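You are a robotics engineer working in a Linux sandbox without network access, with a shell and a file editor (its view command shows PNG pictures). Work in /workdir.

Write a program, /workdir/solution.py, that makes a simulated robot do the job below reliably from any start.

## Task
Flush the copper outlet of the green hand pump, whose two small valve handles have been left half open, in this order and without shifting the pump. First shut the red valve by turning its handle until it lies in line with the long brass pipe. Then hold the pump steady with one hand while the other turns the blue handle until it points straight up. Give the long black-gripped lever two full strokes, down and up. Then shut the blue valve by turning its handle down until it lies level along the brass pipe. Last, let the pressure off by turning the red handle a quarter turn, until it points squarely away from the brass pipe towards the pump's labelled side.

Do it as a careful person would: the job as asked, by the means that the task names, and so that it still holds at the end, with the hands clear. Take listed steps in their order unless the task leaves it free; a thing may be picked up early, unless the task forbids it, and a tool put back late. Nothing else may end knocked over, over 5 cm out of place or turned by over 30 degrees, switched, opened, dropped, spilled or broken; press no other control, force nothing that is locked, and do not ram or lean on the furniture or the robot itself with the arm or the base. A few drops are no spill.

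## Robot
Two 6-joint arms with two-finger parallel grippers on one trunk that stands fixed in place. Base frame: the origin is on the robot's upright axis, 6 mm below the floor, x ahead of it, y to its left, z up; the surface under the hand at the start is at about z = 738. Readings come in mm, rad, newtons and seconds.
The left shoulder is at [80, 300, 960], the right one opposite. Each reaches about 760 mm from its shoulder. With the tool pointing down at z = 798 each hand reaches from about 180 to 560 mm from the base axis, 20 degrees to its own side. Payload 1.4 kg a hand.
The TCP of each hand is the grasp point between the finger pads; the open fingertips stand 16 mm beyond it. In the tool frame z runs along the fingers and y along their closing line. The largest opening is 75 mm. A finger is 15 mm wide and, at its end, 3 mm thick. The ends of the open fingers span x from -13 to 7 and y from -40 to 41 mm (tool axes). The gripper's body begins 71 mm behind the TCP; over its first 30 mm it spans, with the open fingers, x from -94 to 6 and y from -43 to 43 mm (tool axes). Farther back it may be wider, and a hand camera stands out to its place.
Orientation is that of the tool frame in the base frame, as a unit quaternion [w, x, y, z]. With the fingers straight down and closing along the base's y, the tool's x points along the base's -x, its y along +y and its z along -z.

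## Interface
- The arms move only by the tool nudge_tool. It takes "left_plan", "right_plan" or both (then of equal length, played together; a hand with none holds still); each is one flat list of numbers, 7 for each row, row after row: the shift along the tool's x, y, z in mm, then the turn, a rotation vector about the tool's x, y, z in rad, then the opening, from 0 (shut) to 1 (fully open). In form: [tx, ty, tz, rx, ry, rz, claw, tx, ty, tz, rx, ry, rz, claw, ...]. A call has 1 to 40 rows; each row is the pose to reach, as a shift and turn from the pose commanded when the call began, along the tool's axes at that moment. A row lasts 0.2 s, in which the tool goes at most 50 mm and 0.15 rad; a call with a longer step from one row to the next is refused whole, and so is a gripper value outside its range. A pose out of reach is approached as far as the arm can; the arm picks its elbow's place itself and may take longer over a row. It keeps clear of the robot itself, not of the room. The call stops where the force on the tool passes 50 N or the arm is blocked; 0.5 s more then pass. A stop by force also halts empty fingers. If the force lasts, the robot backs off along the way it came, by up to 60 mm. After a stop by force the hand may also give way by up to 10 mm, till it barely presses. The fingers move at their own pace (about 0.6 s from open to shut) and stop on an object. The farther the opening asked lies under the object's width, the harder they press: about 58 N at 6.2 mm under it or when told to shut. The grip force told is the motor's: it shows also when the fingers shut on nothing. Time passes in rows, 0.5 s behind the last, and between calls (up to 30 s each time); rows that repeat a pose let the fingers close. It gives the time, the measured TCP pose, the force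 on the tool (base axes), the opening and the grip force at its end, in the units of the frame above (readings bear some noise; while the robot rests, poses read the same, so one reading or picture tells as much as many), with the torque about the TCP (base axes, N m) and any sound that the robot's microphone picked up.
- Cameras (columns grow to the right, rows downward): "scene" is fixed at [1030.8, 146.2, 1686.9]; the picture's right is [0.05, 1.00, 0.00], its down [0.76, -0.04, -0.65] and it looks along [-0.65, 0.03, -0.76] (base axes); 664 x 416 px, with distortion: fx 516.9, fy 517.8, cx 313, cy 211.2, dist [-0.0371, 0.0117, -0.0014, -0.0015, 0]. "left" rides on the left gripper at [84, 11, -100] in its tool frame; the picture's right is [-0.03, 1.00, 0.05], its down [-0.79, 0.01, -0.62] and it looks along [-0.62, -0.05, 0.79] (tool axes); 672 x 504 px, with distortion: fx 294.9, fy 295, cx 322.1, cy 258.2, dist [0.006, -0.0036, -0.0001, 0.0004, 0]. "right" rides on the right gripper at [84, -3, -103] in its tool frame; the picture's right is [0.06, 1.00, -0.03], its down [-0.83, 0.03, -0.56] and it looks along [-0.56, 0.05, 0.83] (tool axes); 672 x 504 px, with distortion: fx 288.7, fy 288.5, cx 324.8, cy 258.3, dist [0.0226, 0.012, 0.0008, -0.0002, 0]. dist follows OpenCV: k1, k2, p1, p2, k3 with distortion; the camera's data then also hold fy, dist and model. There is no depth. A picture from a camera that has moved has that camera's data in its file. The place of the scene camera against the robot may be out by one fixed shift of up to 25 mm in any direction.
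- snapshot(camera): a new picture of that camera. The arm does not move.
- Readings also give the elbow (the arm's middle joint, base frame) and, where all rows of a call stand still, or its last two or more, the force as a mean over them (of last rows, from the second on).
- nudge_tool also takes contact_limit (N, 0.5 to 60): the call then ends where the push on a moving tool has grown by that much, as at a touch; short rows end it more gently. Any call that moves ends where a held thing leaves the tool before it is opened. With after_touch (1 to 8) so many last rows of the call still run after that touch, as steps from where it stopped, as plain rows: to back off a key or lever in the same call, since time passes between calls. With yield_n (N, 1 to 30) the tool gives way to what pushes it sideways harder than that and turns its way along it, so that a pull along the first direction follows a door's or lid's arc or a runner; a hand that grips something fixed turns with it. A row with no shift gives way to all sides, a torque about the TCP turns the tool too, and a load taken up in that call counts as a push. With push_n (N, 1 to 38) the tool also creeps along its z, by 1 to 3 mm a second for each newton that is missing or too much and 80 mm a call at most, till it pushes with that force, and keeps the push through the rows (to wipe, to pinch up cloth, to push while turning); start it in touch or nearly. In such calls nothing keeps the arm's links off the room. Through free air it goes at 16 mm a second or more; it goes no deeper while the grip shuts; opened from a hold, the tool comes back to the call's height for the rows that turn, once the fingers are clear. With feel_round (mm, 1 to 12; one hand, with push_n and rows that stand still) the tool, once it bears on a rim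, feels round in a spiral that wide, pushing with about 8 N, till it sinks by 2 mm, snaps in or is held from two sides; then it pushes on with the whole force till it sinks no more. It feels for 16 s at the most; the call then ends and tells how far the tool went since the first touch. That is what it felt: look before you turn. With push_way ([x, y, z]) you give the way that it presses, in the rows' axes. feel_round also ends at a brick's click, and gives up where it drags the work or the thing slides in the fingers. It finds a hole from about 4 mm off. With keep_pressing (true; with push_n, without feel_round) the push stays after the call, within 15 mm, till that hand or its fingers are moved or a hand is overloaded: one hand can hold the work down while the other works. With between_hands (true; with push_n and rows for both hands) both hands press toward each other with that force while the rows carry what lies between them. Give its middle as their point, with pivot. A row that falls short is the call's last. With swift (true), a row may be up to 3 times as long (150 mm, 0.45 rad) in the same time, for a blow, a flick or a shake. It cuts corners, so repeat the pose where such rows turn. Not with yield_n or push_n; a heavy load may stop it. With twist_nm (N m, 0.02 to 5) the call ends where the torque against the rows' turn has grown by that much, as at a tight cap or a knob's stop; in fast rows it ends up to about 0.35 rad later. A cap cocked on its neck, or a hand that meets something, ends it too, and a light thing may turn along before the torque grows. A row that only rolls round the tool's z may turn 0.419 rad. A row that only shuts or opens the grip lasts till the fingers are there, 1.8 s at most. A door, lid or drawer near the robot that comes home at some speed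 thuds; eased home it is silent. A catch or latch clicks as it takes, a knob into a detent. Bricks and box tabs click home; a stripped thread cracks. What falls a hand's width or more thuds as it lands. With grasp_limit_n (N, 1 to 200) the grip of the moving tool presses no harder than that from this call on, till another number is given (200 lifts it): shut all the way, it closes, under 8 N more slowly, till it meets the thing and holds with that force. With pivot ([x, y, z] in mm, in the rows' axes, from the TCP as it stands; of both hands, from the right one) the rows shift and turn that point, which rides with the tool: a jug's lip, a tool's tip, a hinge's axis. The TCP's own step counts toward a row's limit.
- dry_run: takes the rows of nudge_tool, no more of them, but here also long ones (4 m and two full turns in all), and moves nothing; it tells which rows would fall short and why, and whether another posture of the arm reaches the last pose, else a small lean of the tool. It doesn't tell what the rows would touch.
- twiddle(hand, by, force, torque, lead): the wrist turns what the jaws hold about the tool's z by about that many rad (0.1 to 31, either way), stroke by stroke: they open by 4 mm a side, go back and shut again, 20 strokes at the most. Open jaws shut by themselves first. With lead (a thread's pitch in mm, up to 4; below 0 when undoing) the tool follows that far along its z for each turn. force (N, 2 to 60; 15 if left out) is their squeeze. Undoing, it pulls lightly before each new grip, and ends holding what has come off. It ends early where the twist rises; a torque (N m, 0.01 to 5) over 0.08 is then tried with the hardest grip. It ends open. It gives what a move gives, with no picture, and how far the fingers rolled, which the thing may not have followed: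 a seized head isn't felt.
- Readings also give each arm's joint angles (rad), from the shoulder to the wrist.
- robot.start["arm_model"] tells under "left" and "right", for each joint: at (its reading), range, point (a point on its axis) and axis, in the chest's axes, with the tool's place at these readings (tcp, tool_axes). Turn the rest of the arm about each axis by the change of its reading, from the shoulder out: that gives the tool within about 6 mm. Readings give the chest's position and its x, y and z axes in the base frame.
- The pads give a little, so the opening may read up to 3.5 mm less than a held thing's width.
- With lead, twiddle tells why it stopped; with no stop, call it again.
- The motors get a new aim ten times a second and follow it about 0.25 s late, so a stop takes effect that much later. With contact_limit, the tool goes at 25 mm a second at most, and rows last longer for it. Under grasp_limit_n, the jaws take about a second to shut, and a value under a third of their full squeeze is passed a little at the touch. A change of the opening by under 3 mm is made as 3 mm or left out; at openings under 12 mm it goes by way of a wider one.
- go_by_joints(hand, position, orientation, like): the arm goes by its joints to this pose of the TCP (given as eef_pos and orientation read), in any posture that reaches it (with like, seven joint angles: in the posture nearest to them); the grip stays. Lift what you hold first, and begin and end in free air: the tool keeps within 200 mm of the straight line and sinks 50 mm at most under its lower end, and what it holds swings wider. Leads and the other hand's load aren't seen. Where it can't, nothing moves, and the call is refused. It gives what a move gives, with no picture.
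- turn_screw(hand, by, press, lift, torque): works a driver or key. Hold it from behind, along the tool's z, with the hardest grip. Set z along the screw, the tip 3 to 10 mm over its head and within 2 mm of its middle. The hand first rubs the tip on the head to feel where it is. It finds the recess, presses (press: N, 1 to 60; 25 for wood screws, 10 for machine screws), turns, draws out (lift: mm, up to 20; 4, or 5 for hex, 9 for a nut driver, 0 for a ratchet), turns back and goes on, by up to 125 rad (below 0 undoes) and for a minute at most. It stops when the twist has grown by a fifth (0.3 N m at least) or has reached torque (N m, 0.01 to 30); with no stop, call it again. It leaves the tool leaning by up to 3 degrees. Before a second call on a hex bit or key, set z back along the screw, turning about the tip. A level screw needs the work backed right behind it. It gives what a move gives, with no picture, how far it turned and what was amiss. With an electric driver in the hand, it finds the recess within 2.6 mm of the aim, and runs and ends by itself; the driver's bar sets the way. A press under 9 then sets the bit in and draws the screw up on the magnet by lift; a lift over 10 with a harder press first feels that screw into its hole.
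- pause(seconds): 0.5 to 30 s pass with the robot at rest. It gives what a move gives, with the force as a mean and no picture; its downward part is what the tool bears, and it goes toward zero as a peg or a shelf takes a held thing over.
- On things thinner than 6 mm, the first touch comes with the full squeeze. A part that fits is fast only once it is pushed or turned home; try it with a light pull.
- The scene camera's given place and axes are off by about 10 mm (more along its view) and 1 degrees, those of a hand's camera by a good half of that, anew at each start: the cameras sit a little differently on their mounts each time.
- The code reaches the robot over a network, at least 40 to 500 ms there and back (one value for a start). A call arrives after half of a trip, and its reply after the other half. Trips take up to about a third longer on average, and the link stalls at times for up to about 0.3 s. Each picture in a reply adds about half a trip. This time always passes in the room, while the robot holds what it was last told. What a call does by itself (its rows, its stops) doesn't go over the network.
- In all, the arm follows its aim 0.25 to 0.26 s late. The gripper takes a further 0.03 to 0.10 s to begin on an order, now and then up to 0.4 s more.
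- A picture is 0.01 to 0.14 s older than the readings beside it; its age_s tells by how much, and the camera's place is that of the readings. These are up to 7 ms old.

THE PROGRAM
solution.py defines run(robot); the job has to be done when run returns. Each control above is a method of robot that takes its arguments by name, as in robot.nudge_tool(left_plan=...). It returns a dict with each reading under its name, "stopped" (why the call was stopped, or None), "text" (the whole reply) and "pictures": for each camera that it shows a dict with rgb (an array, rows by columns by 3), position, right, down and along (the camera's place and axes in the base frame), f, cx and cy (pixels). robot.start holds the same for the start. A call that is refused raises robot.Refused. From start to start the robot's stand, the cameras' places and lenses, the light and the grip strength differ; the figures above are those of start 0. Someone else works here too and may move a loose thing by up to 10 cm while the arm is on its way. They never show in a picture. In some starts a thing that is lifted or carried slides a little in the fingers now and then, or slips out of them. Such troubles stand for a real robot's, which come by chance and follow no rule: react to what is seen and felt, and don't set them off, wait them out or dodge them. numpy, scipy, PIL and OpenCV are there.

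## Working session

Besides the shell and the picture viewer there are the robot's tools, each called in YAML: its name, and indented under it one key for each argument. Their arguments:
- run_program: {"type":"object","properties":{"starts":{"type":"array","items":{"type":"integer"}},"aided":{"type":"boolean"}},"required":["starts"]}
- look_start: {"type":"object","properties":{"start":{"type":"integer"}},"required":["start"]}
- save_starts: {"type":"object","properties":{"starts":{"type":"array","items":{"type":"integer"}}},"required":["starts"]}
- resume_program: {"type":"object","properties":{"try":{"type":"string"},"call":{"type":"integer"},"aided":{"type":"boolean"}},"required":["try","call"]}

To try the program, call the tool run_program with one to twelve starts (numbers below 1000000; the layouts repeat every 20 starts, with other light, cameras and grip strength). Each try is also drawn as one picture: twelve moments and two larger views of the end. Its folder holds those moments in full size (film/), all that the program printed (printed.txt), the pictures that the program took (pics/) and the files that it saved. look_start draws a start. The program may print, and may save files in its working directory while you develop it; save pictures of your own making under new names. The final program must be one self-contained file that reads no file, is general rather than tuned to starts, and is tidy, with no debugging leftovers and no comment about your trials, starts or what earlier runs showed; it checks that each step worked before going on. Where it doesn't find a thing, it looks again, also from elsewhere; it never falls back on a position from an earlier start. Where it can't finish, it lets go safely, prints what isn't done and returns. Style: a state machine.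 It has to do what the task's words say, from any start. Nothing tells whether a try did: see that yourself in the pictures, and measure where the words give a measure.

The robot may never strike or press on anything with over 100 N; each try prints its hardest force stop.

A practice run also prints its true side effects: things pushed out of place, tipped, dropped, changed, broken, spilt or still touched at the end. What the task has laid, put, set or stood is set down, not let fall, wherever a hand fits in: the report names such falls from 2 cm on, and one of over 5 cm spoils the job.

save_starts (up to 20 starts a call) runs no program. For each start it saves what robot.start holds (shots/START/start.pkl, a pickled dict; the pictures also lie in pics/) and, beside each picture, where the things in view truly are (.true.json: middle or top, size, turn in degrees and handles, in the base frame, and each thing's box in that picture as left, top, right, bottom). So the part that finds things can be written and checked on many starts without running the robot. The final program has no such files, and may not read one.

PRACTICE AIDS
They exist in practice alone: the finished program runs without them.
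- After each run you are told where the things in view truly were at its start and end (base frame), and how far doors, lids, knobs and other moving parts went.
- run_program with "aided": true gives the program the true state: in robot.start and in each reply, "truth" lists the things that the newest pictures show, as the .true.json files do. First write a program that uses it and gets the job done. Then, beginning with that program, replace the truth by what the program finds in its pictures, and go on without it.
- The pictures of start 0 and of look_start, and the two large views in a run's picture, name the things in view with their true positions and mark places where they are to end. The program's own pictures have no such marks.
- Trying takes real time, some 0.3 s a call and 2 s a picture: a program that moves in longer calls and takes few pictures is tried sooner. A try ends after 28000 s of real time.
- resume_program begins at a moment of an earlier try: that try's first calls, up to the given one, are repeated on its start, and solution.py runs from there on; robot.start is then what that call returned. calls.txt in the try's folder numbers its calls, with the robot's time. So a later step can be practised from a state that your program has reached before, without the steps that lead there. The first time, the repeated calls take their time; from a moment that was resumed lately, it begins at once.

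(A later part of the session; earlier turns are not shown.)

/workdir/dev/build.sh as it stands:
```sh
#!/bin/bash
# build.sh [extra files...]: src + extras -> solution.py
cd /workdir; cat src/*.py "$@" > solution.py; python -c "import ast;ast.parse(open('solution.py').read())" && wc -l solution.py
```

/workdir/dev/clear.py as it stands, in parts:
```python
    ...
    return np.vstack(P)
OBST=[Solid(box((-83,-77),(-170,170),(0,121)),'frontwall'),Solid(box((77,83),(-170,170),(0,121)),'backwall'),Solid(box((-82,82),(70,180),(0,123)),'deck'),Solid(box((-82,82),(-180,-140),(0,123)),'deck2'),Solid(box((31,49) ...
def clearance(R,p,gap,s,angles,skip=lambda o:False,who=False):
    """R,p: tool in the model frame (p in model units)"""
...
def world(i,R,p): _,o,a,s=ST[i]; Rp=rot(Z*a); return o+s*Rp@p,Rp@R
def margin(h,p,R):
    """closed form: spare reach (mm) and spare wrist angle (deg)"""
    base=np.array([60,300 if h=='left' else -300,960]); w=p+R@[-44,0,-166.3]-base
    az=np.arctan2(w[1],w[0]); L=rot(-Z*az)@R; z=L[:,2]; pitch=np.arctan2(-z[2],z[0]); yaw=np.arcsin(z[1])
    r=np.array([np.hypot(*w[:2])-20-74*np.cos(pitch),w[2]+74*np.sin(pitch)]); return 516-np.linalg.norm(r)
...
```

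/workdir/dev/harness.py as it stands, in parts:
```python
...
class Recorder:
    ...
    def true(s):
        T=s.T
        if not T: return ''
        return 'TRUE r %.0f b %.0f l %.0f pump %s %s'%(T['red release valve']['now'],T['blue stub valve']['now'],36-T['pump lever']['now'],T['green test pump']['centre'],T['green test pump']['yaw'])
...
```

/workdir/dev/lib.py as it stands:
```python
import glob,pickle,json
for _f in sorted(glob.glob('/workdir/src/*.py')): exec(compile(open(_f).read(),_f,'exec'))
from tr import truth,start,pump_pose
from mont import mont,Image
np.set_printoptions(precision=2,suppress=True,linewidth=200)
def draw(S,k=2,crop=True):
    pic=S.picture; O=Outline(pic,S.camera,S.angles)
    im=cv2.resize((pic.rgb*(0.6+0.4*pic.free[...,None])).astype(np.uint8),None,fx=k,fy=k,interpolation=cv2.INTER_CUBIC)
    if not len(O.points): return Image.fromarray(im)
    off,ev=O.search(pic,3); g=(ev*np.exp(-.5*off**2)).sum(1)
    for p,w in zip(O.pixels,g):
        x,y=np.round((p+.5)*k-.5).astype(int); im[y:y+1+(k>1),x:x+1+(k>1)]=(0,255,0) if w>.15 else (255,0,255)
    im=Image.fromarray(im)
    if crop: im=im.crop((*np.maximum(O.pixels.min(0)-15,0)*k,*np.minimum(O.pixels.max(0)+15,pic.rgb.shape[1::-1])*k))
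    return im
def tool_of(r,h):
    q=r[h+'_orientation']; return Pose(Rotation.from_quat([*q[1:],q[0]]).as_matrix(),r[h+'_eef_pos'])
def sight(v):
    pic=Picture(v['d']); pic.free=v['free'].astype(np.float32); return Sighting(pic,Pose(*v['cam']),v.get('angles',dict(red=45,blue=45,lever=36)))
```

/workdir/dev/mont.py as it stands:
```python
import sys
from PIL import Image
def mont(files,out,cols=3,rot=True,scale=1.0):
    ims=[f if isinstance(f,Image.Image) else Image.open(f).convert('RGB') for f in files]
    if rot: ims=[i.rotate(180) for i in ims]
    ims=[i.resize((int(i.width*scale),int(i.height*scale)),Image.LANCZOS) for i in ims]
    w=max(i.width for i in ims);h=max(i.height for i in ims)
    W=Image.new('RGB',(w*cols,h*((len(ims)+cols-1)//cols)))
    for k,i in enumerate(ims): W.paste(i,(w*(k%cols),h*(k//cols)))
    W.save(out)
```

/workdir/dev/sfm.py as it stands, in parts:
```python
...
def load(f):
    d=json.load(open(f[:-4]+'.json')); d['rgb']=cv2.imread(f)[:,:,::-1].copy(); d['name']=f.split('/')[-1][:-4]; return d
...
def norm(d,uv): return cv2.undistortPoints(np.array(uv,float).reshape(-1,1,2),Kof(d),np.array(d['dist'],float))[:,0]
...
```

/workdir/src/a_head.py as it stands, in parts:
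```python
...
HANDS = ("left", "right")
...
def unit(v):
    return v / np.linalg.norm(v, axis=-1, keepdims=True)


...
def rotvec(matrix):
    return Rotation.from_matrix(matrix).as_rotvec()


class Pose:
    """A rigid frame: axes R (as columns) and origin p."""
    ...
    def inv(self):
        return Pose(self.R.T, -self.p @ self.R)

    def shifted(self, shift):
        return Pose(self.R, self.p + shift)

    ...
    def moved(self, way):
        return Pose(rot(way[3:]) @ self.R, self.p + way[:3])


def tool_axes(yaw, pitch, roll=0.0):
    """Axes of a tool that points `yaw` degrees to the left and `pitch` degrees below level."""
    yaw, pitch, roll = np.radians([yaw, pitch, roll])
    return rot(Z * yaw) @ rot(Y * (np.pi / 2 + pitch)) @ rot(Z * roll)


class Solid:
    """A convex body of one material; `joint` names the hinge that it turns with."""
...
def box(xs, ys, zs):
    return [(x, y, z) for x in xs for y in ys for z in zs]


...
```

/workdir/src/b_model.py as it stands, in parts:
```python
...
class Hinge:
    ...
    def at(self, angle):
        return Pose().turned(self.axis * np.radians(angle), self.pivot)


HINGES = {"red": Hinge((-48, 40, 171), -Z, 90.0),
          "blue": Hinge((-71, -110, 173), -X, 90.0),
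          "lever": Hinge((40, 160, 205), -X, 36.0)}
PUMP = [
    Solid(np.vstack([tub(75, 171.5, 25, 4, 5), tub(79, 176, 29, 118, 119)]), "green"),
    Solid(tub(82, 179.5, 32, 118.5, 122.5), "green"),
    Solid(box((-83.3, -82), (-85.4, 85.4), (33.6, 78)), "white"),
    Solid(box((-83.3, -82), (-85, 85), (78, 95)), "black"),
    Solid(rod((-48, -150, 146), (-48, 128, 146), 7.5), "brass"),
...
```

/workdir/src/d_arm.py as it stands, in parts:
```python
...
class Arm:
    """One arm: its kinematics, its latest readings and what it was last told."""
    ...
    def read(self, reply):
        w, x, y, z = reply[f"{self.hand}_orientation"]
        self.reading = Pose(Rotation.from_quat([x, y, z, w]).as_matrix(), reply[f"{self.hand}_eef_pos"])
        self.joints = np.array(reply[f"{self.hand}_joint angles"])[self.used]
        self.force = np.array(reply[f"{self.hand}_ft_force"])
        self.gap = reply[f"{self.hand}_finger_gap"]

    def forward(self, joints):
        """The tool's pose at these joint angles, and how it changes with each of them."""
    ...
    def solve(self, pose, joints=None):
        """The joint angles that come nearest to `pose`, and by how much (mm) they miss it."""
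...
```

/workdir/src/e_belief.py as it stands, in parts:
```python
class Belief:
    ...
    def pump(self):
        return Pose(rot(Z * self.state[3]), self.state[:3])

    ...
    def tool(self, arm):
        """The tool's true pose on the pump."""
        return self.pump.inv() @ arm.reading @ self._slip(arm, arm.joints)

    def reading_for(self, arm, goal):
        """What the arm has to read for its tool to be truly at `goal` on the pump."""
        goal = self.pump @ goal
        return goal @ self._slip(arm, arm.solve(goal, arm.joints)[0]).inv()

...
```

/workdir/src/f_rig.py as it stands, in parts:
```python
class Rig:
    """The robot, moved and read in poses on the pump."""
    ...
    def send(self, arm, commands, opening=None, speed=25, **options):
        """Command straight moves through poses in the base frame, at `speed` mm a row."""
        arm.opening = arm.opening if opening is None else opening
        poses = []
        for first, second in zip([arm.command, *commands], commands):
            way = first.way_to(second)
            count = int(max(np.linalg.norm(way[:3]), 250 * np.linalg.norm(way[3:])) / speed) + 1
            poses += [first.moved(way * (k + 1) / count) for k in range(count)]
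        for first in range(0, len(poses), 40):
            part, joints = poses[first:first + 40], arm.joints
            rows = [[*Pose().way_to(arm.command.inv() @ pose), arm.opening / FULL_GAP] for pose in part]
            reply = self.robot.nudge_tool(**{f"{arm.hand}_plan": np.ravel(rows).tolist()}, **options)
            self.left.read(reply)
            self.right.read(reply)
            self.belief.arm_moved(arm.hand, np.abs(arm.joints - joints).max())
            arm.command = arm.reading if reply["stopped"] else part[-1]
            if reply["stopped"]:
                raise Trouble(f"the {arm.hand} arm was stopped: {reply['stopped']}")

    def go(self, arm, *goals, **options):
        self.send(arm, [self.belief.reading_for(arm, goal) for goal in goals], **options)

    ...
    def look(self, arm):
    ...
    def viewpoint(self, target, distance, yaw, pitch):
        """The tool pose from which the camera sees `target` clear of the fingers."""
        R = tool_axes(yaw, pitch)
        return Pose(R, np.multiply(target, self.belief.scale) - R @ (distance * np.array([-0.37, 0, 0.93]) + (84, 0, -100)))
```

```bash
cd /workdir
head -24 runs/006_start0/printed.txt | cut -c1-170; cd dev; python -c "
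from lib import *
f=sorted(glob.glob('../runs/006_start0/pics/*.png'))[3:]; print(f)
mont([f[i] for i in (3,4,5,8,9,10)],'/workdir/pics/z.png',3,True,.9)"
```

```text
look left 0.57 366 tool moved [ -52.2 -166.8   35. ] [44.1 45.6 36.1] scale 0.992
look right 0.63 248 tool moved [ 11.3 -10.  -17.2] [44.  43.2 36.4] scale 0.965
look left 0.54 449 tool moved [-4.  -5.   0.4] [43.5 46.  35.9] scale 0.969
look left 0.53 515 tool moved [-1.2 -0.5 -2.6] [44.6 45.6 35.9] scale 0.968
look left 0.51 476 tool moved [ 0.4 -0.7 -0.9] [46.4 45.7 36.1] scale 0.967
pre tool-goal [-3.6  2.3  0.9] read-cmd [-3.6  1.4  1.1] [ 0.1  0.5 -0.1] F [0.1 0.3 1. ] TRUE r 45 b 45 l 36 pump [634.0, 200.0, 858.0] -85.0
45 tool-goal [0.4 1.9 3.2] read-cmd [0.7 1.4 3.1] [-0.1 -0.3 -0.1] F [5.3 0.1 0.9] TRUE r 45 b 45 l 36 pump [634.0, 200.0, 858.0] -85.0
35 tool-goal [-0.4  7.5  3.1] read-cmd [-0.6  6.9  3.1] [ 0.3 -0.3  0.4] F [-9.   2.7 -0.1] TRUE r 45 b 45 l 36 pump [634.0, 200.0, 858.0] -85.0
25 tool-goal [-2.9 13.7  3.5] read-cmd [-3.7 12.8  3.7] [0.9 0.3 1. ] F [-6.5  3.2  1.2] TRUE r 45 b 45 l 36 pump [634.0, 200.0, 858.0] -85.0
15 tool-goal [-7.  20.   3.7] read-cmd [-8.4 18.6  4.3] [2.2 1.2 1.7] F [-9.4  5.   1.4] TRUE r 45 b 45 l 36 pump [634.0, 200.0, 858.0] -85.0
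5 tool-goal [-11.9  25.2   4.1] read-cmd [-14.   23.5   5.2] [3.3 2.4 2.1] F [-11.    5.7   4. ] TRUE r 45 b 45 l 36 pump [634.0, 200.0, 858.0] -85.0
0 tool-goal [-15.   27.7   4.4] read-cmd [-17.3  25.7   5.7] [3.6 3.  2.3] F [-12.6   5.1   4.6] TRUE r 45 b 45 l 36 pump [634.0, 200.0, 858.0] -85.0
4 tool-goal [-14.7  27.8   4.2] read-cmd [-21.1  25.5   5.7] [3.8 3.8 2.2] F [-14.1   5.9   5.7] TRUE r 45 b 45 l 36 pump [634.0, 200.0, 858.0] -85.0
8 tool-goal [-14.6  27.9   4.2] read-cmd [-25.1  25.4   6.1] [4.  4.6 2.3] F [-15.    4.9   6.4] TRUE r 45 b 45 l 36 pump [634.0, 200.0, 858.0] -85.0
12 tool-goal [-14.4  27.9   4.8] read-cmd [-29.   25.1   6.9] [4.1 5.5 2.3] F [-15.7   5.3   6.3] TRUE r 45 b 45 l 36 pump [634.0, 200.0, 858.0] -85.0
16 tool-goal [-14.3  27.9   4.9] read-cmd [-32.9  24.9   7.3] [4.3 6.2 2.2] F [-16.4   5.1   6.3] TRUE r 45 b 45 l 36 pump [634.0, 200.0, 858.0] -85.0
22 tool-goal [-14.1  27.9   5.2] read-cmd [-38.8  24.4   8. ] [4.5 7.4 2.2] F [-18.4   5.7   8.4] TRUE r 45 b 45 l 36 pump [634.0, 200.0, 858.0] -85.0
30 tool-goal [-13.8  28.3   5.5] read-cmd [-46.6  24.3   8.9] [4.9 9.  2.1] F [-23.6   5.2   9.9] TRUE r 45 b 45 l 36 pump [634.0, 200.0, 858.0] -85.0
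look left 0.46 465 tool moved [-2.6  2.4  1.1] [49.  45.3 37.2] scale 0.972
off tool-goal [-27.7   7.1  34.5] read-cmd [-3.5  6.9 -9.7] [1.4 1.8 0.5] F [ 0.2  0.  -2.5] TRUE r 44 b 45 l 36 pump [634.0, 200.0, 858.0] -85.0
look left 0.51 503 tool moved [ 0.  -2.3 -0.5] [44.5 45.7 36. ] scale 0.971
look right 0.62 411 tool moved [12.1 -7.3  1.8] [43.2 44.1 35.9] scale 0.971
look right 0.58 504 tool moved [4.2 2.3 0.8] [43.8 44.  35.8] scale 0.968
look right 0.60 278 tool moved [-1.3 -0.3 -1.6] [44.1 44.3 36.5] scale 0.966
['../runs/006_start0/pics/004_left.png', '../runs/006_start0/pics/005_right.png', '../runs/006_start0/pics/008_left.png', '../runs/006_start0/pics/010_left.png', '../runs/006_start0/pics/012_left.png', '../runs/006_start0/pics/030_left.png', '../runs/006_start0/pics/034_left.png', '../runs/006_start0/pics/038_right.png', '../runs/006_start0/pics/040_right.png', '../runs/006_start0/pics/043_right.png', '../runs/006_start0/pics/063_right.png', '../runs/006_start0/pics/066_right.png']
```

View /workdir/pics/z.png

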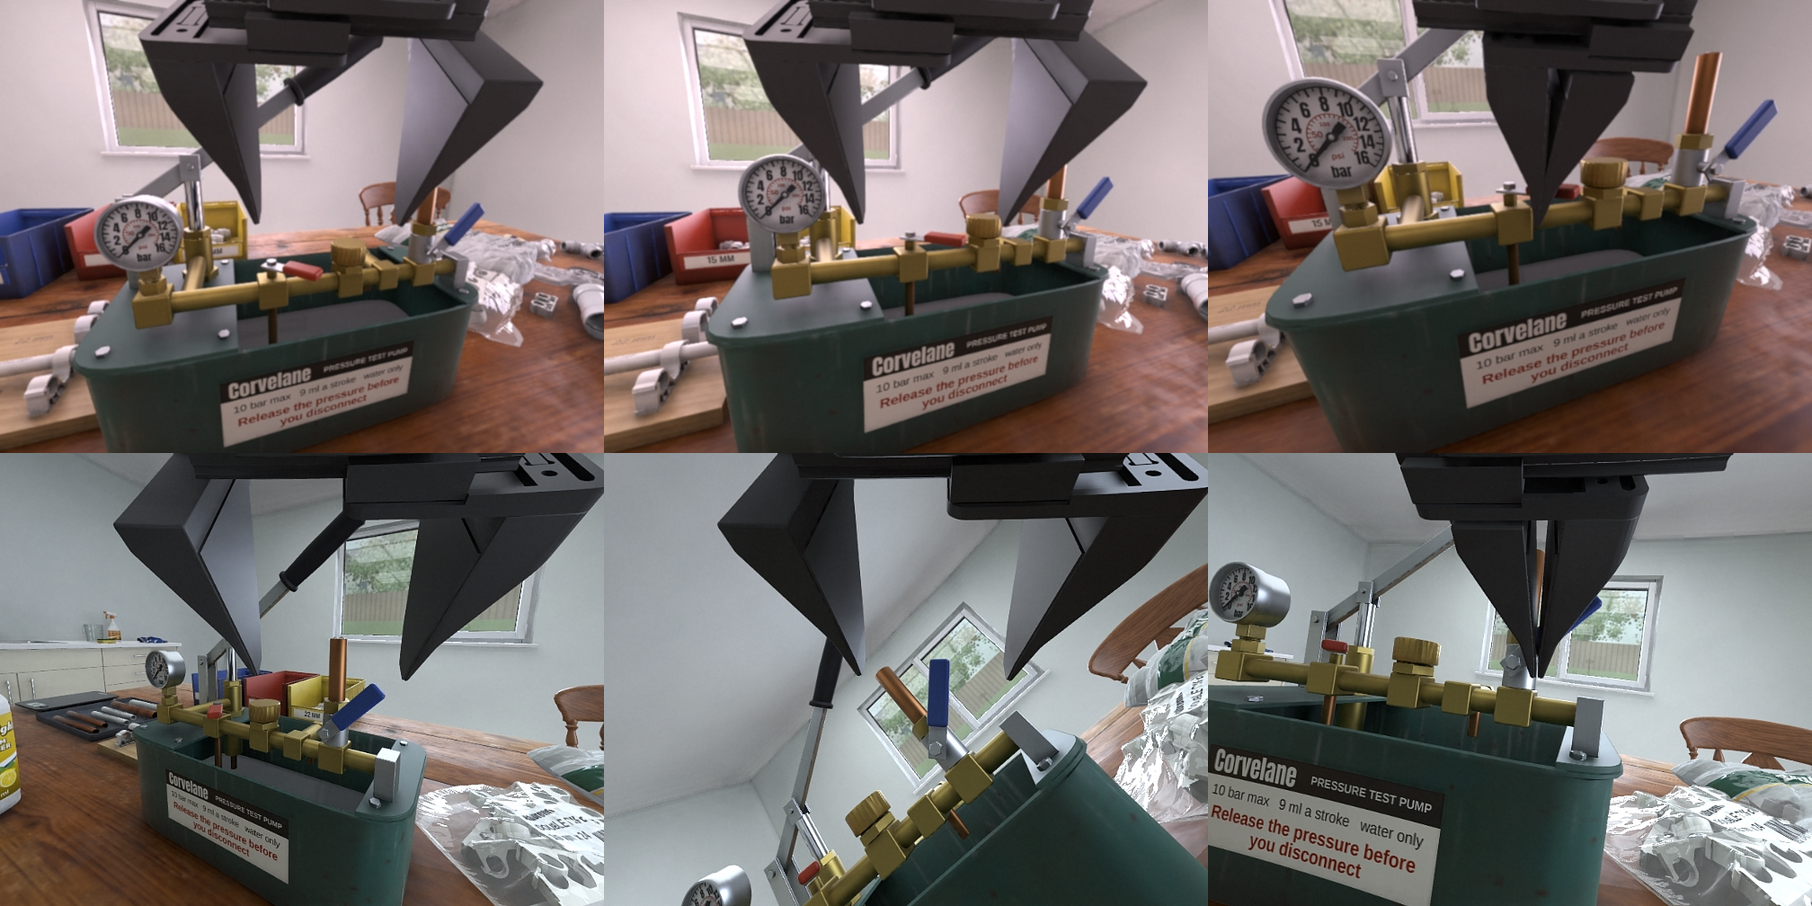

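```bash
cd /workdir/dev && cat > rl.py <<'EOF'
from lib import *
def replay(d):
    """yield (hand, arm, command pose, reply, args) per nudge"""
    st,log=pickle.load(open(glob.glob(f'/workdir/runs/{d}*/log.pkl')[0],'rb')); A={h:Arm(h,st) for h in HANDS}
    for n,k,c in log:
        if n!='nudge_tool': continue
        for h in HANDS:
            A[h].read(c)
            if h+'_plan' in k:
                r=np.array(k[h+'_plan'][-7:]); A[h].command=A[h].command@Pose().moved(r[:6]); yield h,A[h],c,k
EOF
python -c "
from rl import *
E=[];T=[]
for h,a,c,k in replay('006'):
    q,e=a.solve(a.command,a.joints); J=a.forward(a.joints)[1]; tau=J.T@np.r_[a.force/1000,c[h+'_torque']]; E.append(a.joints-q);T.append(tau)
    if np.abs(E[-1]).max()>.03: print(h[0],(E[-1]*1000).round(),tau,c[h+'_torque'],a.joints[2])
E=np.array(E);T=np.array(T)
for j in range(6): print(j,np.polyfit(E[:,j],T[:,j],1),np.corrcoef(E[:,j],T[:,j])[0,1])
"
```

```text
l [-22. -31.  18.  39.  33. -15.] [-1.71 -0.13  2.34  1.91  0.51 -0.14] [-0.09, -0.15, -0.05] 1.585
l [-24. -37.  17.  71.  47. -18.] [-1.95 -1.4   1.8   1.94  0.64 -0.16] [-0.09, -0.29, -0.03] 1.546
l [-26. -42.  17.  89.  51. -18.] [-1.54 -1.64  1.97  2.19  0.54 -0.12] [-0.07, -0.34, -0.02] 1.524
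l [-24. -46.  18. 106.  53. -17.] [-1.8  -2.07  2.05  2.48  0.56 -0.12] [-0.15, -0.33, -0.04] 1.501
l [-21. -51.  21. 121.  54. -15.] [-1.23 -2.43  1.94  2.54  0.41 -0.1 ] [-0.12, -0.41, -0.05] 1.48
l [-19. -54.  16. 145.  56. -13.] [-1.4  -2.37  2.14  2.74  0.47 -0.1 ] [-0.12, -0.44, -0.03] 1.45
l [-17. -61.  22. 155.  58. -11.] [-1.29 -2.34  2.31  2.92  0.45 -0.05] [-0.11, -0.44, 0.01] 1.431
l [-14. -63.  18. 187.  60. -11.] [-1.45 -3.28  2.11  3.24  0.63 -0.11] [0.01, -0.53, 0.03] 1.388
l [-10. -71.  19. 219.  63.  -8.] [-0.78 -3.69  2.98  4.41  0.4  -0.06] [-0.01, -0.52, 0.0] 1.335
r [ -5. -44.  44. -22. -66.   4.] [ 0.83 -2.48  4.   -0.04 -1.18  0.07] [0.07, -0.24, -0.03] 1.864
r [-14. -37.  53. -40. -77.   9.] [-1.45 -2.05  4.06  0.22 -0.58 -0.02] [-0.01, -0.05, 0.04] 1.854
r [-19. -34.  40. -18. -64.  25.] [-1.34 -2.56  3.27  0.49 -0.31  0.01] [-0.02, 0.1, 0.01] 1.806
r [-13. -40.  38.  13. -32.  14.] [-1.17 -3.1   2.75  0.8   0.01 -0.09] [-0.06, 0.1, -0.02] 1.749
r [ -1. -11.  22.  39. -13.   7.] [ 0.01 -0.12  2.42  1.19 -0.04 -0.08] [-0.02, 0.1, 0.03] 1.663
r [ -3.  -5.  22.  40. -12.   5.] [-0.16  0.92  2.78  1.48  0.07 -0.13] [0.02, 0.05, 0.08] 1.581
r [-6. -6. 20. 57. -8.  6.] [-0.49  0.76  1.62  0.92  0.19 -0.05] [0.04, 0.05, 0.0] 1.484
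r [-4. -3. 22. 56. -1.  9.] [-0.74  1.21  2.93  1.75  0.4  -0.07] [0.11, 0.03, -0.01] 1.407
r [-8. -3. 27. 57. -2.  4.] [-0.26  0.27  0.67  0.42  0.08  0.04] [0.07, 0.08, 0.0] 1.395
r [-8. -2. 33. 55. -1.  3.] [-1.6   2.01  3.12  1.8   0.59 -0.2 ] [-0.01, 0.04, -0.01] 1.384
r [-9. -2. 34. 58. 11. -0.] [-1.6   1.45  3.28  2.01  0.66 -0.21] [0.03, 0.07, 0.02] 1.367
r [-13.  -7.  37.  64.  19.  -3.] [-1.63  1.23  3.21  2.06  0.72 -0.29] [-0.05, 0.09, 0.03] 1.353
r [-16.  -8.  35.  80.  31.  -7.] [-1.26  0.25  2.91  2.    0.76 -0.24] [0.06, -0.02, 0.02] 1.323
r [-20. -15.  40.  98.  47. -11.] [-2.45  0.8   3.22  2.14  1.09 -0.26] [0.1, -0.06, -0.04] 1.29
0 [79.41  0.03] 0.8653136146694183
1 [54.77  0.52] 0.8338924874954868
2 [79.5   0.17] 0.7419727322731703
3 [17.63  0.39] 0.8123866511009753
4 [9.82 0.09] 0.7862985518693976
5 [ 3.48 -0.06] 0.35876446082665847
```

```bash
cd /workdir
cd dev && cat > gr.py <<'EOF'
from clear import *
import itertools
OBST+= [Solid(box((-260,-30),(-450,-255),(0,265)),'rbottle'),Solid(box((-260,-30),(215,450),(0,275)),'lbottle')]
def grip(name,a,z,r,depth,s=1,sign=1):
    H=HINGES[name]; h=H.at(a).R@-Y; x=sign*unit(h-(h@z)*z); R=np.c_[x,np.cross(z,x),z]
    return Pose(R,H.pivot+r*h-z*(16-depth)/s)
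if __name__=='__main__':
    print('red: clearance at a=0,45,90 (excluding pipe), reach margins left (min / median)')
    for yaw in (-30,-20,-10,0,10,20):
        for pitch in (40,50,60,70):
            z=tool_axes(yaw,pitch)[:,2]; G=[grip('red',a,z,36,9) for a in(0,45,90)]
            m=np.array([[margin('left',*world(i,P.R,P.p)) for P in G] for i in range(20)])
            print(yaw,pitch,*[ '%.0f %s'%clearance(P.R,P.p,32,.93,dict(red=a,blue=45,lever=36),lambda o:o.joint=='red' or o is PUMP[4],True) for a,P in zip((0,45,90),G)],m.min(0).round(),(m>10).sum(0))
EOF
python gr.py
```

```text
red: clearance at a=0,45,90 (excluding pipe), reach margins left (min / median)
-30 40 -11 steel[-48. 128. 205.] 8 steel[-48. 128. 205.] 1 steel[-48. 128. 205.] [76. 83. 81.] [20 20 20]
-30 50 -10 steel[-48. 128. 205.] -1 steel[-48. 128. 205.] 6 steel[-48. 128. 205.] [44. 45. 40.] [20 20 20]
-30 60 -8 steel[-48. 128. 205.] -2 steel[-48. 128. 205.] 10 brass[-48.  40. 146.] [ 8.  4. -1.] [19 19 17]
-30 70 0 steel[-48. 128. 205.] -2 steel[-48. 128. 205.] 10 brass[-48.  40. 146.] [-31. -38. -43.] [8 5 5]
-20 40 -3 steel[-48. 128. 205.] 10 brass[-48.  40. 146.] 11 brass[-48.  40. 146.] [86. 93. 89.] [20 20 20]
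-20 50 -2 steel[-48. 128. 205.] 8 steel[-48. 128. 205.] 11 brass[-48.  40. 146.] [52. 53. 47.] [20 20 20]
-20 60 -1 steel[-48. 128. 205.] 4 steel[-48. 128. 205.] 10 brass[-48.  40. 146.] [13.  9.  3.] [20 19 18]
-20 70 6 steel[-48. 128. 205.] 2 steel[-48. 128. 205.] 10 brass[-48.  40. 146.] [-28. -35. -40.] [8 6 5]
-10 40 2 brass[-48.  40. 146.] 10 brass[-48.  40. 146.] 11 brass[-48.  40. 146.] [91. 96. 86.] [20 20 20]
-10 50 4 brass[-48.  40. 146.] 12 brass[-48.  40. 146.] 11 brass[-48.  40. 146.] [53. 52. 43.] [20 20 20]
-10 60 6 brass[-48.  40. 146.] 13 brass[-48. -30. 175.] 11 brass[-48.  40. 146.] [12.  8. -0.] [20 19 17]
-10 70 8 brass[-48.  40. 146.] 8 steel[-48. 128. 205.] 11 brass[-48.  40. 146.] [-29. -36. -42.] [8 6 5]
0 40 4 brass[-48.  40. 146.] 12 brass[-48.  40. 146.] 12 brass[-48.  40. 146.] [82. 85. 71.] [20 20 20]
0 50 5 brass[-48.  40. 146.] 13 brass[-48.  40. 146.] 11 brass[-48.  40. 146.] [44. 42. 31.] [20 20 20]
0 60 7 brass[-48.  40. 146.] 13 brass[-48. -30. 175.] 12 brass[-48.  40. 146.] [ 5. -0. -9.] [19 17 13]
0 70 8 brass[-48.  40. 146.] 13 brass[-48. -30. 175.] 11 brass[-48.  40. 146.] [-34. -41. -47.] [8 6 4]
10 40 5 brass[-48.  40. 146.] 13 brass[-48.  40. 146.] 11 brass[-48.  40. 146.] [66. 66. 49.] [20 20 20]
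10 50 6 brass[-48.  40. 146.] 13 brass[-48. -30. 175.] 11 brass[-48.  40. 146.] [30. 26. 14.] [20 20 20]
10 60 8 brass[-48.  40. 146.] 13 brass[-48. -30. 175.] 11 brass[-48.  40. 146.] [ -6. -13. -21.] [15 13 11]
10 70 8 brass[-48.  40. 146.] 13 brass[-48. -30. 175.] 11 brass[-48.  40. 146.] [-42. -49. -55.] [6 4 2]
20 40 7 brass[-48.  40. 146.] 13 brass[-48. -30. 175.] 11 brass[-48.  40. 146.] [43. 38. 22.] [20 20 20]
20 50 8 brass[-48.  40. 146.] 13 brass[-48. -30. 175.] 11 brass[-48.  40. 146.] [11.  4. -7.] [20 19 18]
20 60 8 brass[-48.  40. 146.] 13 brass[-48. -30. 175.] 10 brass[-48.  40. 146.] [-21. -28. -36.] [11 10  9]
20 70 8 brass[-48.  40. 146.] 12 brass[-48. -30. 175.] 10 brass[-48.  40. 146.] [-52. -59. -64.] [4 2 2]
```

```bash
cd /workdir/dev && cat > gr2.py <<'EOF'
from gr import *
def c(P,g,s,ang,skip): 
    d,w=clearance(P.R,P.p,g,s,ang,skip,True); return '%.0f %s'%(d,w.replace('.','').replace('  ',' ') if 'bottle' not in w and 'wall' not in w else w[:7])
print('blue a=0,45,90')
for yaw in (-15,0,15,30):
    for pitch in (5,15,25,35,45):
        z=tool_axes(yaw,pitch)[:,2]; G=[grip('blue',a,z,28,9) for a in(0,45,90)]
        m=np.array([[margin('right',*world(i,P.R,P.p)) for P in G] for i in range(20)])
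        print(yaw,pitch,*[c(P,32,.95,dict(red=0,blue=a,lever=36),lambda o:o.joint=='blue') for a,P in zip((0,45,90),G)],m.min(0).round(),(m>10).sum(0),sep=' | ')
print('hold wall')
for side in (1,-1):
  for yaw in (-10,0):
    for pitch in (50,60,70,80):
        z=tool_axes(yaw,pitch)[:,2]; x=side*unit(Y-z[1]*z); R=np.c_[x,np.cross(z,x),z]
        P=Pose(R,np.array([-80,55 if side>0 else 10,120.])-z*(16-12))
        m=np.array([margin('left',*world(i,P.R,P.p)) for i in range(20)])
        print(side,yaw,pitch,c(P,26,.95,dict(red=0,blue=45,lever=36),lambda o:o.material=='frontwall'),m.min().round(),(m>10).sum())
print('hold pipe')
for side,y0 in ((1,85),(-1,66)):
  for yaw in (-15,0):
    for pitch in (20,30,40,50,60):
        z=tool_axes(yaw,pitch)[:,2]; x=side*unit(Y-z[1]*z); R=np.c_[x,np.cross(z,x),z]
        P=Pose(R,np.array([-48,y0,146.])-z*(16-9))
        m=np.array([margin('left',*world(i,P.R,P.p)) for i in range(20)])
        print(side,yaw,pitch,c(P,32,.95,dict(red=0,blue=45,lever=36),lambda o:o is PUMP[4]),m.min().round(),(m>10).sum())
EOF
python gr2.py
```

```text
blue a=0,45,90
-15 | 5 | 6 steel[ -48 -157 140] | -0 brass[ -48 -110 192] | 4 brass[ -48 -110 192] | [-1.  5. 18.] | [19 19 20]
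-15 | 15 | 5 brass[ -48 -110 192] | -1 brass[ -48 -110 192] | 4 brass[ -48 -110 192] | [-8.  2. 16.] | [19 19 20]
-15 | 25 | 3 brass[ -48 -110 192] | -2 brass[ -48 -110 192] | 4 brass[ -48 -110 192] | [-24. -12.   4.] | [19 19 19]
-15 | 35 | 1 brass[ -48 -110 192] | -3 brass[ -48 -110 192] | 3 brass[ -48 -110 192] | [-44. -32. -14.] | [16 17 19]
-15 | 45 | -1 brass[ -48 -110 192] | -4 brass[ -48 -110 192] | 3 brass[ -48 -110 192] | [-66. -55. -35.] | [15 16 17]
0 | 5 | -11 rbottle | 1 brass[ -48 -110 192] | 8 brass[ -48 -110 192] | [41. 45. 54.] | [20 20 20]
0 | 15 | -11 rbottle | 1 brass[ -48 -110 192] | 8 brass[ -48 -110 192] | [37. 46. 57.] | [20 20 20]
0 | 25 | -11 rbottle | -0 brass[ -48 -110 192] | 7 brass[ -48 -110 192] | [22. 34. 49.] | [20 20 20]
0 | 35 | -9 rbottle | -1 brass[ -48 -110 192] | 7 brass[ -48 -110 192] | [-1. 13. 31.] | [19 20 20]
0 | 45 | 1 rbottle | -2 brass[ -48 -110 192] | 7 brass[ -48 -110 192] | [-29. -16.   6.] | [18 19 19]
15 | 5 | -44 rbottle | 2 rbottle | 4 brass[ -48 -110 192] | [76. 77. 78.] | [20 20 20]
15 | 15 | -44 rbottle | 3 brass[ -48 -110 192] | 4 brass[ -48 -110 192] | [72. 79. 84.] | [20 20 20]
15 | 25 | -40 rbottle | 2 brass[ -48 -110 192] | 4 brass[ -48 -110 192] | [56. 68. 77.] | [20 20 20]
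15 | 35 | -29 rbottle | 1 brass[ -48 -110 192] | 3 brass[ -48 -110 192] | [30. 46. 60.] | [20 20 20]
15 | 45 | -17 rbottle | -0 brass[ -48 -110 192] | 3 brass[ -48 -110 192] | [-3. 13. 34.] | [19 20 20]
30 | 5 | -67 rbottle | -5 rbottle | -0 rbottle | [99. 96. 89.] | [20 20 20]
30 | 15 | -66 rbottle | 6 brass[ -48 -110 192] | -1 rbottle | [ 95. 100.  95.] | [20 20 20]
30 | 25 | -61 rbottle | 4 brass[ -48 -110 192] | 1 brass[ -48 -110 192] | [77. 90. 89.] | [20 20 20]
30 | 35 | -46 rbottle | 2 brass[ -48 -110 192] | 0 brass[ -48 -110 192] | [48. 66. 72.] | [20 20 20]
30 | 45 | -33 rbottle | 0 brass[ -48 -110 192] | 1 brass[ -48 -110 192] | [11. 31. 45.] | [20 20 20]
hold wall
1 -10 50 6 brass[-48 40 146] 85.0 20
1 -10 60 6 brass[-48 40 146] 44.0 20
1 -10 70 5 brass[-48 40 146] 4.0 18
1 -10 80 -3 brass[-48 -30 175] -38.0 6
1 0 50 6 brass[-48 40 146] 71.0 20
1 0 60 6 brass[-48 40 146] 35.0 20
1 0 70 1 brass[-48 -30 175] -2.0 17
1 0 80 -5 brass[-48 -30 175] -39.0 5
-1 -10 50 6 brass[-48 40 146] 95.0 20
-1 -10 60 6 brass[-48 40 146] 57.0 20
-1 -10 70 -1 steel[-48 128 205] 17.0 20
-1 -10 80 -8 steel[-48 128 205] -26.0 10
-1 0 50 6 brass[-48 40 146] 93.0 20
-1 0 60 6 brass[-48 40 146] 55.0 20
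-1 0 70 1 steel[-48 128 205] 14.0 20
-1 0 80 -6 steel[-48 128 205] -27.0 10
hold pipe
1 -15 20 -30 lbottle 154.0 20
1 -15 30 -28 lbottle 135.0 20
1 -15 40 -25 lbottle 103.0 20
1 -15 50 -21 lbottle 64.0 20
1 -15 60 -13 lbottle 22.0 20
1 0 20 1 lbottle 135.0 20
1 0 30 1 lbottle 120.0 20
1 0 40 1 lbottle 89.0 20
1 0 50 1 lbottle 53.0 20
1 0 60 3 lbottle 14.0 20
-1 -15 20 -9 lbottle 146.0 20
-1 -15 30 -6 steel[-48 128 205] 131.0 20
-1 -15 40 -10 steel[-48 128 205] 103.0 20
-1 -15 50 -12 steel[-48 128 205] 69.0 20
-1 -15 60 -8 steel[-48 128 205] 31.0 20
-1 0 20 2 deck[ 0 125 62] 155.0 20
-1 0 30 -0 steel[-48 128 205] 138.0 20
-1 0 40 -5 steel[-48 128 205] 108.0 20
-1 0 50 -11 steel[-48 128 205] 72.0 20
-1 0 60 -11 steel[-48 128 205] 32.0 20
```

```bash
cd /workdir/dev && cat > gr2.py <<'EOF'
from gr import *
def c(P,g,s,ang,skip): 
    d,w=clearance(P.R,P.p,g,s,ang,skip,True); return '%.0f %s'%(d,(w or '').replace('.','').replace('  ',' ') if w and 'bottle' not in w and 'wall' not in w else '')
print('blue a=0,45,90')
for yaw in (-15,-8,0,10,20):
    for pitch in (10,20,30):
        z=tool_axes(yaw,pitch)[:,2]; G=[grip('blue',a,z,33,9,.95,-1) for a in(0,45,90)]
        m=np.array([[margin('right',*world(i,P.R,P.p)) for P in G] for i in range(20)])
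        print(yaw,pitch,*[c(P,32,.95,dict(red=0,blue=a,lever=36),lambda o:o.joint=='blue' or 'bott' in o.material)+' b'+c(P,32,.95,dict(red=0,blue=a,lever=36),lambda o:'bott' not in o.material) for a,P in zip((0,45,90),G)],m.min(0).round(),(m>10).sum(0),sep=' | ')
EOF
python gr2.py
```

```text
blue a=0,45,90
-15 | 10 | 6 steel[ -48 -157 140] b33  | 4 brass[ -48 -110 192] b38  | 5 brass[ -48 -110 192] b112  | [76. 56. 12.] | [20 20 20]
-15 | 20 | 9 steel[ -48 -157 140] b32  | 2 brass[ -48 -110 192] b36  | 5 brass[ -48 -110 192] b111  | [ 63.  36. -10.] | [20 20 19]
-15 | 30 | 11 steel[ -48 -157 140] b30  | 2 brass[ -48 -110 192] b33  | 5 brass[ -48 -110 192] b110  | [ 42.  11. -37.] | [20 20 16]
-8 | 10 | 6 steel[ -48 -157 140] b22  | 4 brass[ -48 -110 192] b28  | 7 brass[ -48 -110 192] b103  | [89. 71. 30.] | [20 20 20]
-8 | 20 | 9 steel[ -48 -157 140] b22  | 3 brass[ -48 -110 192] b27  | 7 brass[ -48 -110 192] b102  | [79. 53.  9.] | [20 20 19]
-8 | 30 | 12 steel[ -48 -157 140] b20  | 1 brass[ -48 -110 192] b24  | 7 brass[ -48 -110 192] b101  | [ 58.  28. -19.] | [20 20 18]
0 | 10 | 6 steel[ -48 -157 140] b6  | 5 brass[ -48 -110 192] b17  | 9 brass[ -48 -110 192] b93  | [101.  85.  48.] | [20 20 20]
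0 | 20 | 9 steel[ -48 -157 140] b6  | 3 brass[ -48 -110 192] b16  | 9 brass[ -48 -110 192] b93  | [91. 67. 26.] | [20 20 20]
0 | 30 | 12 steel[ -48 -157 140] b6  | 2 brass[ -48 -110 192] b15  | 8 brass[ -48 -110 192] b93  | [72. 42. -3.] | [20 20 19]
10 | 10 | 5 steel[ -48 -157 140] b-23  | 5 brass[ -48 -110 192] b0  | 6 brass[ -48 -110 192] b74  | [109.  96.  65.] | [20 20 20]
10 | 20 | 8 steel[ -48 -157 140] b-22  | 4 brass[ -48 -110 192] b1  | 6 brass[ -48 -110 192] b75  | [100.  78.  43.] | [20 20 20]
10 | 30 | 11 steel[ -48 -157 140] b-20  | 3 brass[ -48 -110 192] b3  | 7 brass[ -48 -110 192] b76  | [82. 53. 13.] | [20 20 20]
20 | 10 | 4 steel[ -48 -157 140] b-46  | 7 brass[ -48 -110 192] b-12  | 4 brass[ -48 -110 192] b37  | [110.  99.  76.] | [20 20 20]
20 | 20 | 7 steel[ -48 -157 140] b-44  | 6 brass[ -48 -110 192] b-6  | 4 brass[ -48 -110 192] b57  | [102.  82.  54.] | [20 20 20]
20 | 30 | 11 steel[ -48 -157 140] b-38  | 4 brass[ -48 -110 192] b-2  | 4 brass[ -48 -110 192] b56  | [85. 56. 23.] | [20 20 20]
```

```bash
cd /workdir
cat > dev/exp3.py <<'EOF'


STIFFNESS = 1000 * np.array([80, 80, 80, 10, 10, 10])
class Grip:
    def __init__(self, name, radius, depth, side, shut, opened):
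        self.name, self.hinge, self.radius, self.depth, self.side, self.shut, self.opened = name, HINGES[name], radius, depth, side, shut, opened
    def pose(self, angle, scale):
        along = self.hinge.at(angle).R @ -Y
        z = unit(self.shut + (self.opened - self.shut) * angle / self.hinge.travel)
        x = self.side * unit(along - (along @ z) * z)
        return Pose(np.column_stack([x, np.cross(z, x), z]), scale * (self.hinge.pivot + self.radius * along) - (16 - self.depth) * z)
    def angle(self, tool, scale):
        if self.name == 'lever': along = tool((0, 0, 16 - self.depth)) - scale * self.hinge.pivot
        else:
            along = np.cross(self.hinge.axis, tool.R[:, 1]); along *= np.sign(along @ tool.R[:, 0]) * self.side
        return np.degrees(np.arctan2(along @ np.cross(self.hinge.axis, -Y), along @ -Y))
    def wrench(self, angle, scale):
        if self.name == 'lever': return np.r_[np.cross(self.hinge.axis, self.hinge.at(angle).R @ -Y) / (self.radius*scale), 0, 0, 0]
        return np.r_[0, 0, 0, self.hinge.axis]
def pointing(yaw,pitch): return tool_axes(yaw,pitch)[:,2]
def survey(rig):
    L,Rr=rig.left,rig.right
    for a,sd in((L,1),(Rr,-1)):
        rig.send(a,[a.command.shifted([0,0,50]),Pose(a.command.R,[290,a.command.p[1],960]),Pose(tool_axes(0,70),[280,280*sd,1060]),Pose(tool_axes(-25*sd,50),[300,210*sd,1120])])
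    for a in(L,Rr): rig.look(a)
def run(robot):
    rig=Rig(robot); L,Rr=rig.left,rig.right; B=rig.belief
    survey(rig)
    def joints_for(a,G):
        q,e=a.solve(B.reading_for(a,G),a.joints)
        if e>1: print('MISS',e,q)
        return q
    def place(a,G,tol=1.5,**k):
        rig.go(a,G,**k); q=joints_for(a,G); c=q.copy(); errs=[]
        for i in range(5):
            errs.append(np.linalg.norm(B.tool(a).p-G.p))
            if errs[-1]<tol: break
            c+=q-a.joints; rig.send(a,[a.forward(c)[0]],speed=3)
        print('place',np.array(errs))
    def back(G,d): return G.shifted(-d*G.R[:,2])
    def grasp(a,g,gap,via=(70,),lim=200):
        G=g.pose(rig.angles[g.name],B.scale); rig.go(a,back(G,via[0]),speed=15,opening=75); rig.look(a)
        G=g.pose(rig.angles[g.name],B.scale); place(a,back(G,g.depth+18),2.5,opening=gap,speed=10); place(a,G,speed=5); rig.look(a)
        rig.send(a,[a.command],opening=0,grasp_limit_n=lim); T=B.tool(a); print('grasp',a.gap,G.inv()(T.p),g.angle(T,B.scale),a.force,REC.true())
    def turn(a,g,goal,step,gain,most):
        ang=g.angle(B.tool(a),B.scale); way=np.sign(goal-ang); u=0; aim=ang; still=0
        for i in range(22):
            u=np.clip(u+gain*(aim-ang),-most,most); aim=ang+way*step
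            if (aim-goal)*way>3: aim=goal+3*way
            q=joints_for(a,g.pose(aim,B.scale)); W=g.wrench(aim,B.scale); W=np.r_[B.pump.R@W[:3],B.pump.R@W[3:]]
            c=q+a.forward(q)[1].T@W*u*1000/STIFFNESS
            rig.send(a,[a.forward(c)[0]],speed=10); T=B.tool(a); new=g.angle(T,B.scale); P=g.pose(new,B.scale)
            print('%5.1f %5.1f u %.2f'%(aim,new,u),P.inv()(T.p),np.degrees(rotvec(P.R.T@T.R)),a.gap,a.force,REC.log[-1][2][a.hand+'_torque'],REC.true()[5:])
            still+=abs(new-goal)<5; ang=new
            if still>=3: break
        rig.angles[g.name]=goal
        rig.go(a,g.pose(ang,B.scale),speed=10); print('relaxed',g.angle(B.tool(a),B.scale),REC.true())
    def release(a,g,gap):
        rig.look(a); rig.send(a,[a.command],opening=gap); rig.send(a,[back(a.command,60)],speed=10); print('off',REC.true())
    for d in (330,230): rig.go(L,rig.viewpoint((-50,0,150),d,-15,52)); rig.look(L)
    red=Grip('red',36,9,1,pointing(3,54),pointing(0,52))
    grasp(L,red,36); turn(L,red,0,8,.02,1.5); release(L,red,30)
    rig.go(L,rig.viewpoint((-50,40,150),280,-5,52),opening=75); rig.look(L)
    H=Pose(tool_axes(0,25),np.array([-48,128,205])*B.scale); rig.go(L,back(H,70)); rig.look(L); place(L,back(H,4),speed=10); rig.send(L,[L.command],opening=0,grasp_limit_n=20); print('hold',L.gap,REC.true())
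    rig.go(Rr,rig.viewpoint((-60,-110,160),330,5,50)); rig.look(Rr)
    blue=Grip('blue',33,9,-1,pointing(-8,20),pointing(0,15))
    grasp(Rr,blue,36); turn(Rr,blue,90,8,.02,2); release(Rr,blue,30)
    rig.go(Rr,rig.viewpoint((-60,-150,160),380,10,50),opening=75); rig.look(Rr)
    rig.send(L,[L.command],opening=75); rig.go(L,back(H,90))
    z=pointing(-20,35); lever=Grip('lever',218,12,1,z,HINGES['lever'].at(36).R@z)
    grasp(L,lever,60,(90,)); turn(L,lever,0,6,.15,8); rig.look(L); turn(L,lever,36,6,.15,8); release(L,lever,60)
EOF
dev/build.sh dev/exp3.py dev/harness.py; cat >> dev/harness.py <<'EOF'
import builtins
def print(*a):
    with open('out.txt','a') as f: builtins.print(*a,file=f)
EOF
dev/build.sh dev/exp3.py dev/harness.py
```

```text
726 solution.py
729 solution.py
```

run_program:
  starts: [0]
  aided: true

```text
start 0: the program ran to its end; ended at 185 s after 114 calls; force stops 0; side effects: none; picture: runs/007_start0/film.png
truly, at the start (base frame, mm): red release valve middle [568.0, 215.0, 902.0], turned to 45.0 degrees (shut 0.0, open 90.0); green test pump middle [634.0, 200.0, 858.0], turned -85.0 degrees; blue stub valve middle [579.0, 65.0, 927.0], turned to 45.0 degrees (shut 0.0, open 90.0); pump lever middle [672.0, 199.0, 1050.0], turned to -0.0 degrees (shut 0.0, open 36.0); narrow waste elbow middle [461.0, -205.0, 758.0], turned -25.0 degrees; cream cleaner flip lid middle [440.0, 515.0, 940.0], turned to -0.0 degrees (shut 0.0, open 150.0); wide waste elbow middle [565.0, -234.0, 761.0], turned -54.0 degrees; cream cleaner middle [440.0, 515.0, 837.0], turned 37.0 degrees; waste pipe adaptor middle [592.0, -339.0, 760.0], turned -85.0 degrees; swept waste bend middle [540.0, -436.0, 761.0], turned -136.0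 degrees; brass blanking cap middle [590.0, 166.0, 906.0], turned -85.0 degrees; pump piston middle [662.0, 304.0, 931.0], slid to 0.0 (shut 0.0, open 39.0); swept waste tee middle [632.0, -286.0, 761.0], turned -50.0 degrees; large push-fit coupler collet middle [476.0, -531.0, 756.0], slid to -0.0 (shut 0.0, open 1.0); large push-fit coupler collar middle [491.0, -526.0, 756.0], turned to -0.0 degrees (shut 0.0, open 90.0); large push-fit coupler middle [509.0, -519.0, 756.0], turned 18.0 degrees
truly, at the end (base frame, mm): red release valve middle [576.0, 209.0, 902.0], turned to 8.9 degrees (shut 0.0, open 90.0); green test pump middle [626.0, 194.0, 858.0], turned -90.0 degrees; blue stub valve middle [558.0, 89.0, 937.0], turned to 90.0 degrees (shut 0.0, open 90.0); pump lever middle [665.0, 190.0, 1050.0], turned to -0.0 degrees (shut 0.0, open 36.0); pump piston middle [666.0, 295.0, 931.0], slid to 0.0 (shut 0.0, open 39.0); pump gauge needle middle [570.0, 318.0, 935.0], turned to 0.0 degrees (shut 0.0, open 270.0); brass blanking cap middle [580.0, 165.0, 906.0], turned -90.0 degrees; narrow waste elbow middle [461.0, -205.0, 758.0], turned -25.0 degrees; cream cleaner flip lid middle [440.0, 515.0, 940.0], turned to -0.0 degrees (shut 0.0, open 150.0); front right small clip lid middle [631.0, 441.0, 780.0], turned to -0.0 degrees (shut 0.0, open 150.0); back right small clip lid middle [668.0, 445.0, 780.0], turned to -0.0 degrees (shut 0.0, open 150.0); front right large clip lid middle [716.0, 449.0, 786.0], turned to -0.0 degrees (shut 0.0, open 150.0); large clip jaw middle [727.0, 450.0, 778.0], turned to -5.0 degrees (shut -5.0, open 20.0); back right large clip lid middle [751.0, 453.0, 786.0], turned to -0.0 degrees (shut 0.0, open 150.0); wide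 waste elbow middle [565.0, -234.0, 761.0], turned -54.0 degrees; cream cleaner middle [440.0, 515.0, 837.0], turned 37.0 degrees
truly, parts that move: red release valve turns from 0 (shut) to 90 (open) degrees: 45 at the start, 8.9 to 45.2 on the way, 8.9 at the end; blue stub valve turns from 0 (shut) to 90 (open) degrees: 45 at the start, 44.9 to 90 on the way, 90 at the end; pump lever turns from 0 (shut) to 36 (open) degrees: -0 at the start, -0 to 36 on the way, -0 at the end; cream cleaner flip lid turns from 0 (shut) to 150 (open) degrees: -0 at the start, -0 to -0 on the way, -0 at the end; pump piston slides from 0 (shut) to 39 (open) mm: 0 at the start, 0 to 38.5 on the way, 0 at the end; large push-fit coupler collet slides from 0 (shut) to 1 (open) mm: -0 at the start, -0 to -0 on the way, -0 at the end; large push-fit coupler collar turns from 0 (shut) to 90 (open) degrees: -0 at the start, -0 to -0 on the way, -0 at the end; large push-fit coupler collar turns from 0 (shut) to 90 (open) degrees: -0 at the start, -0 to -0 on the way, -0 at the end
```

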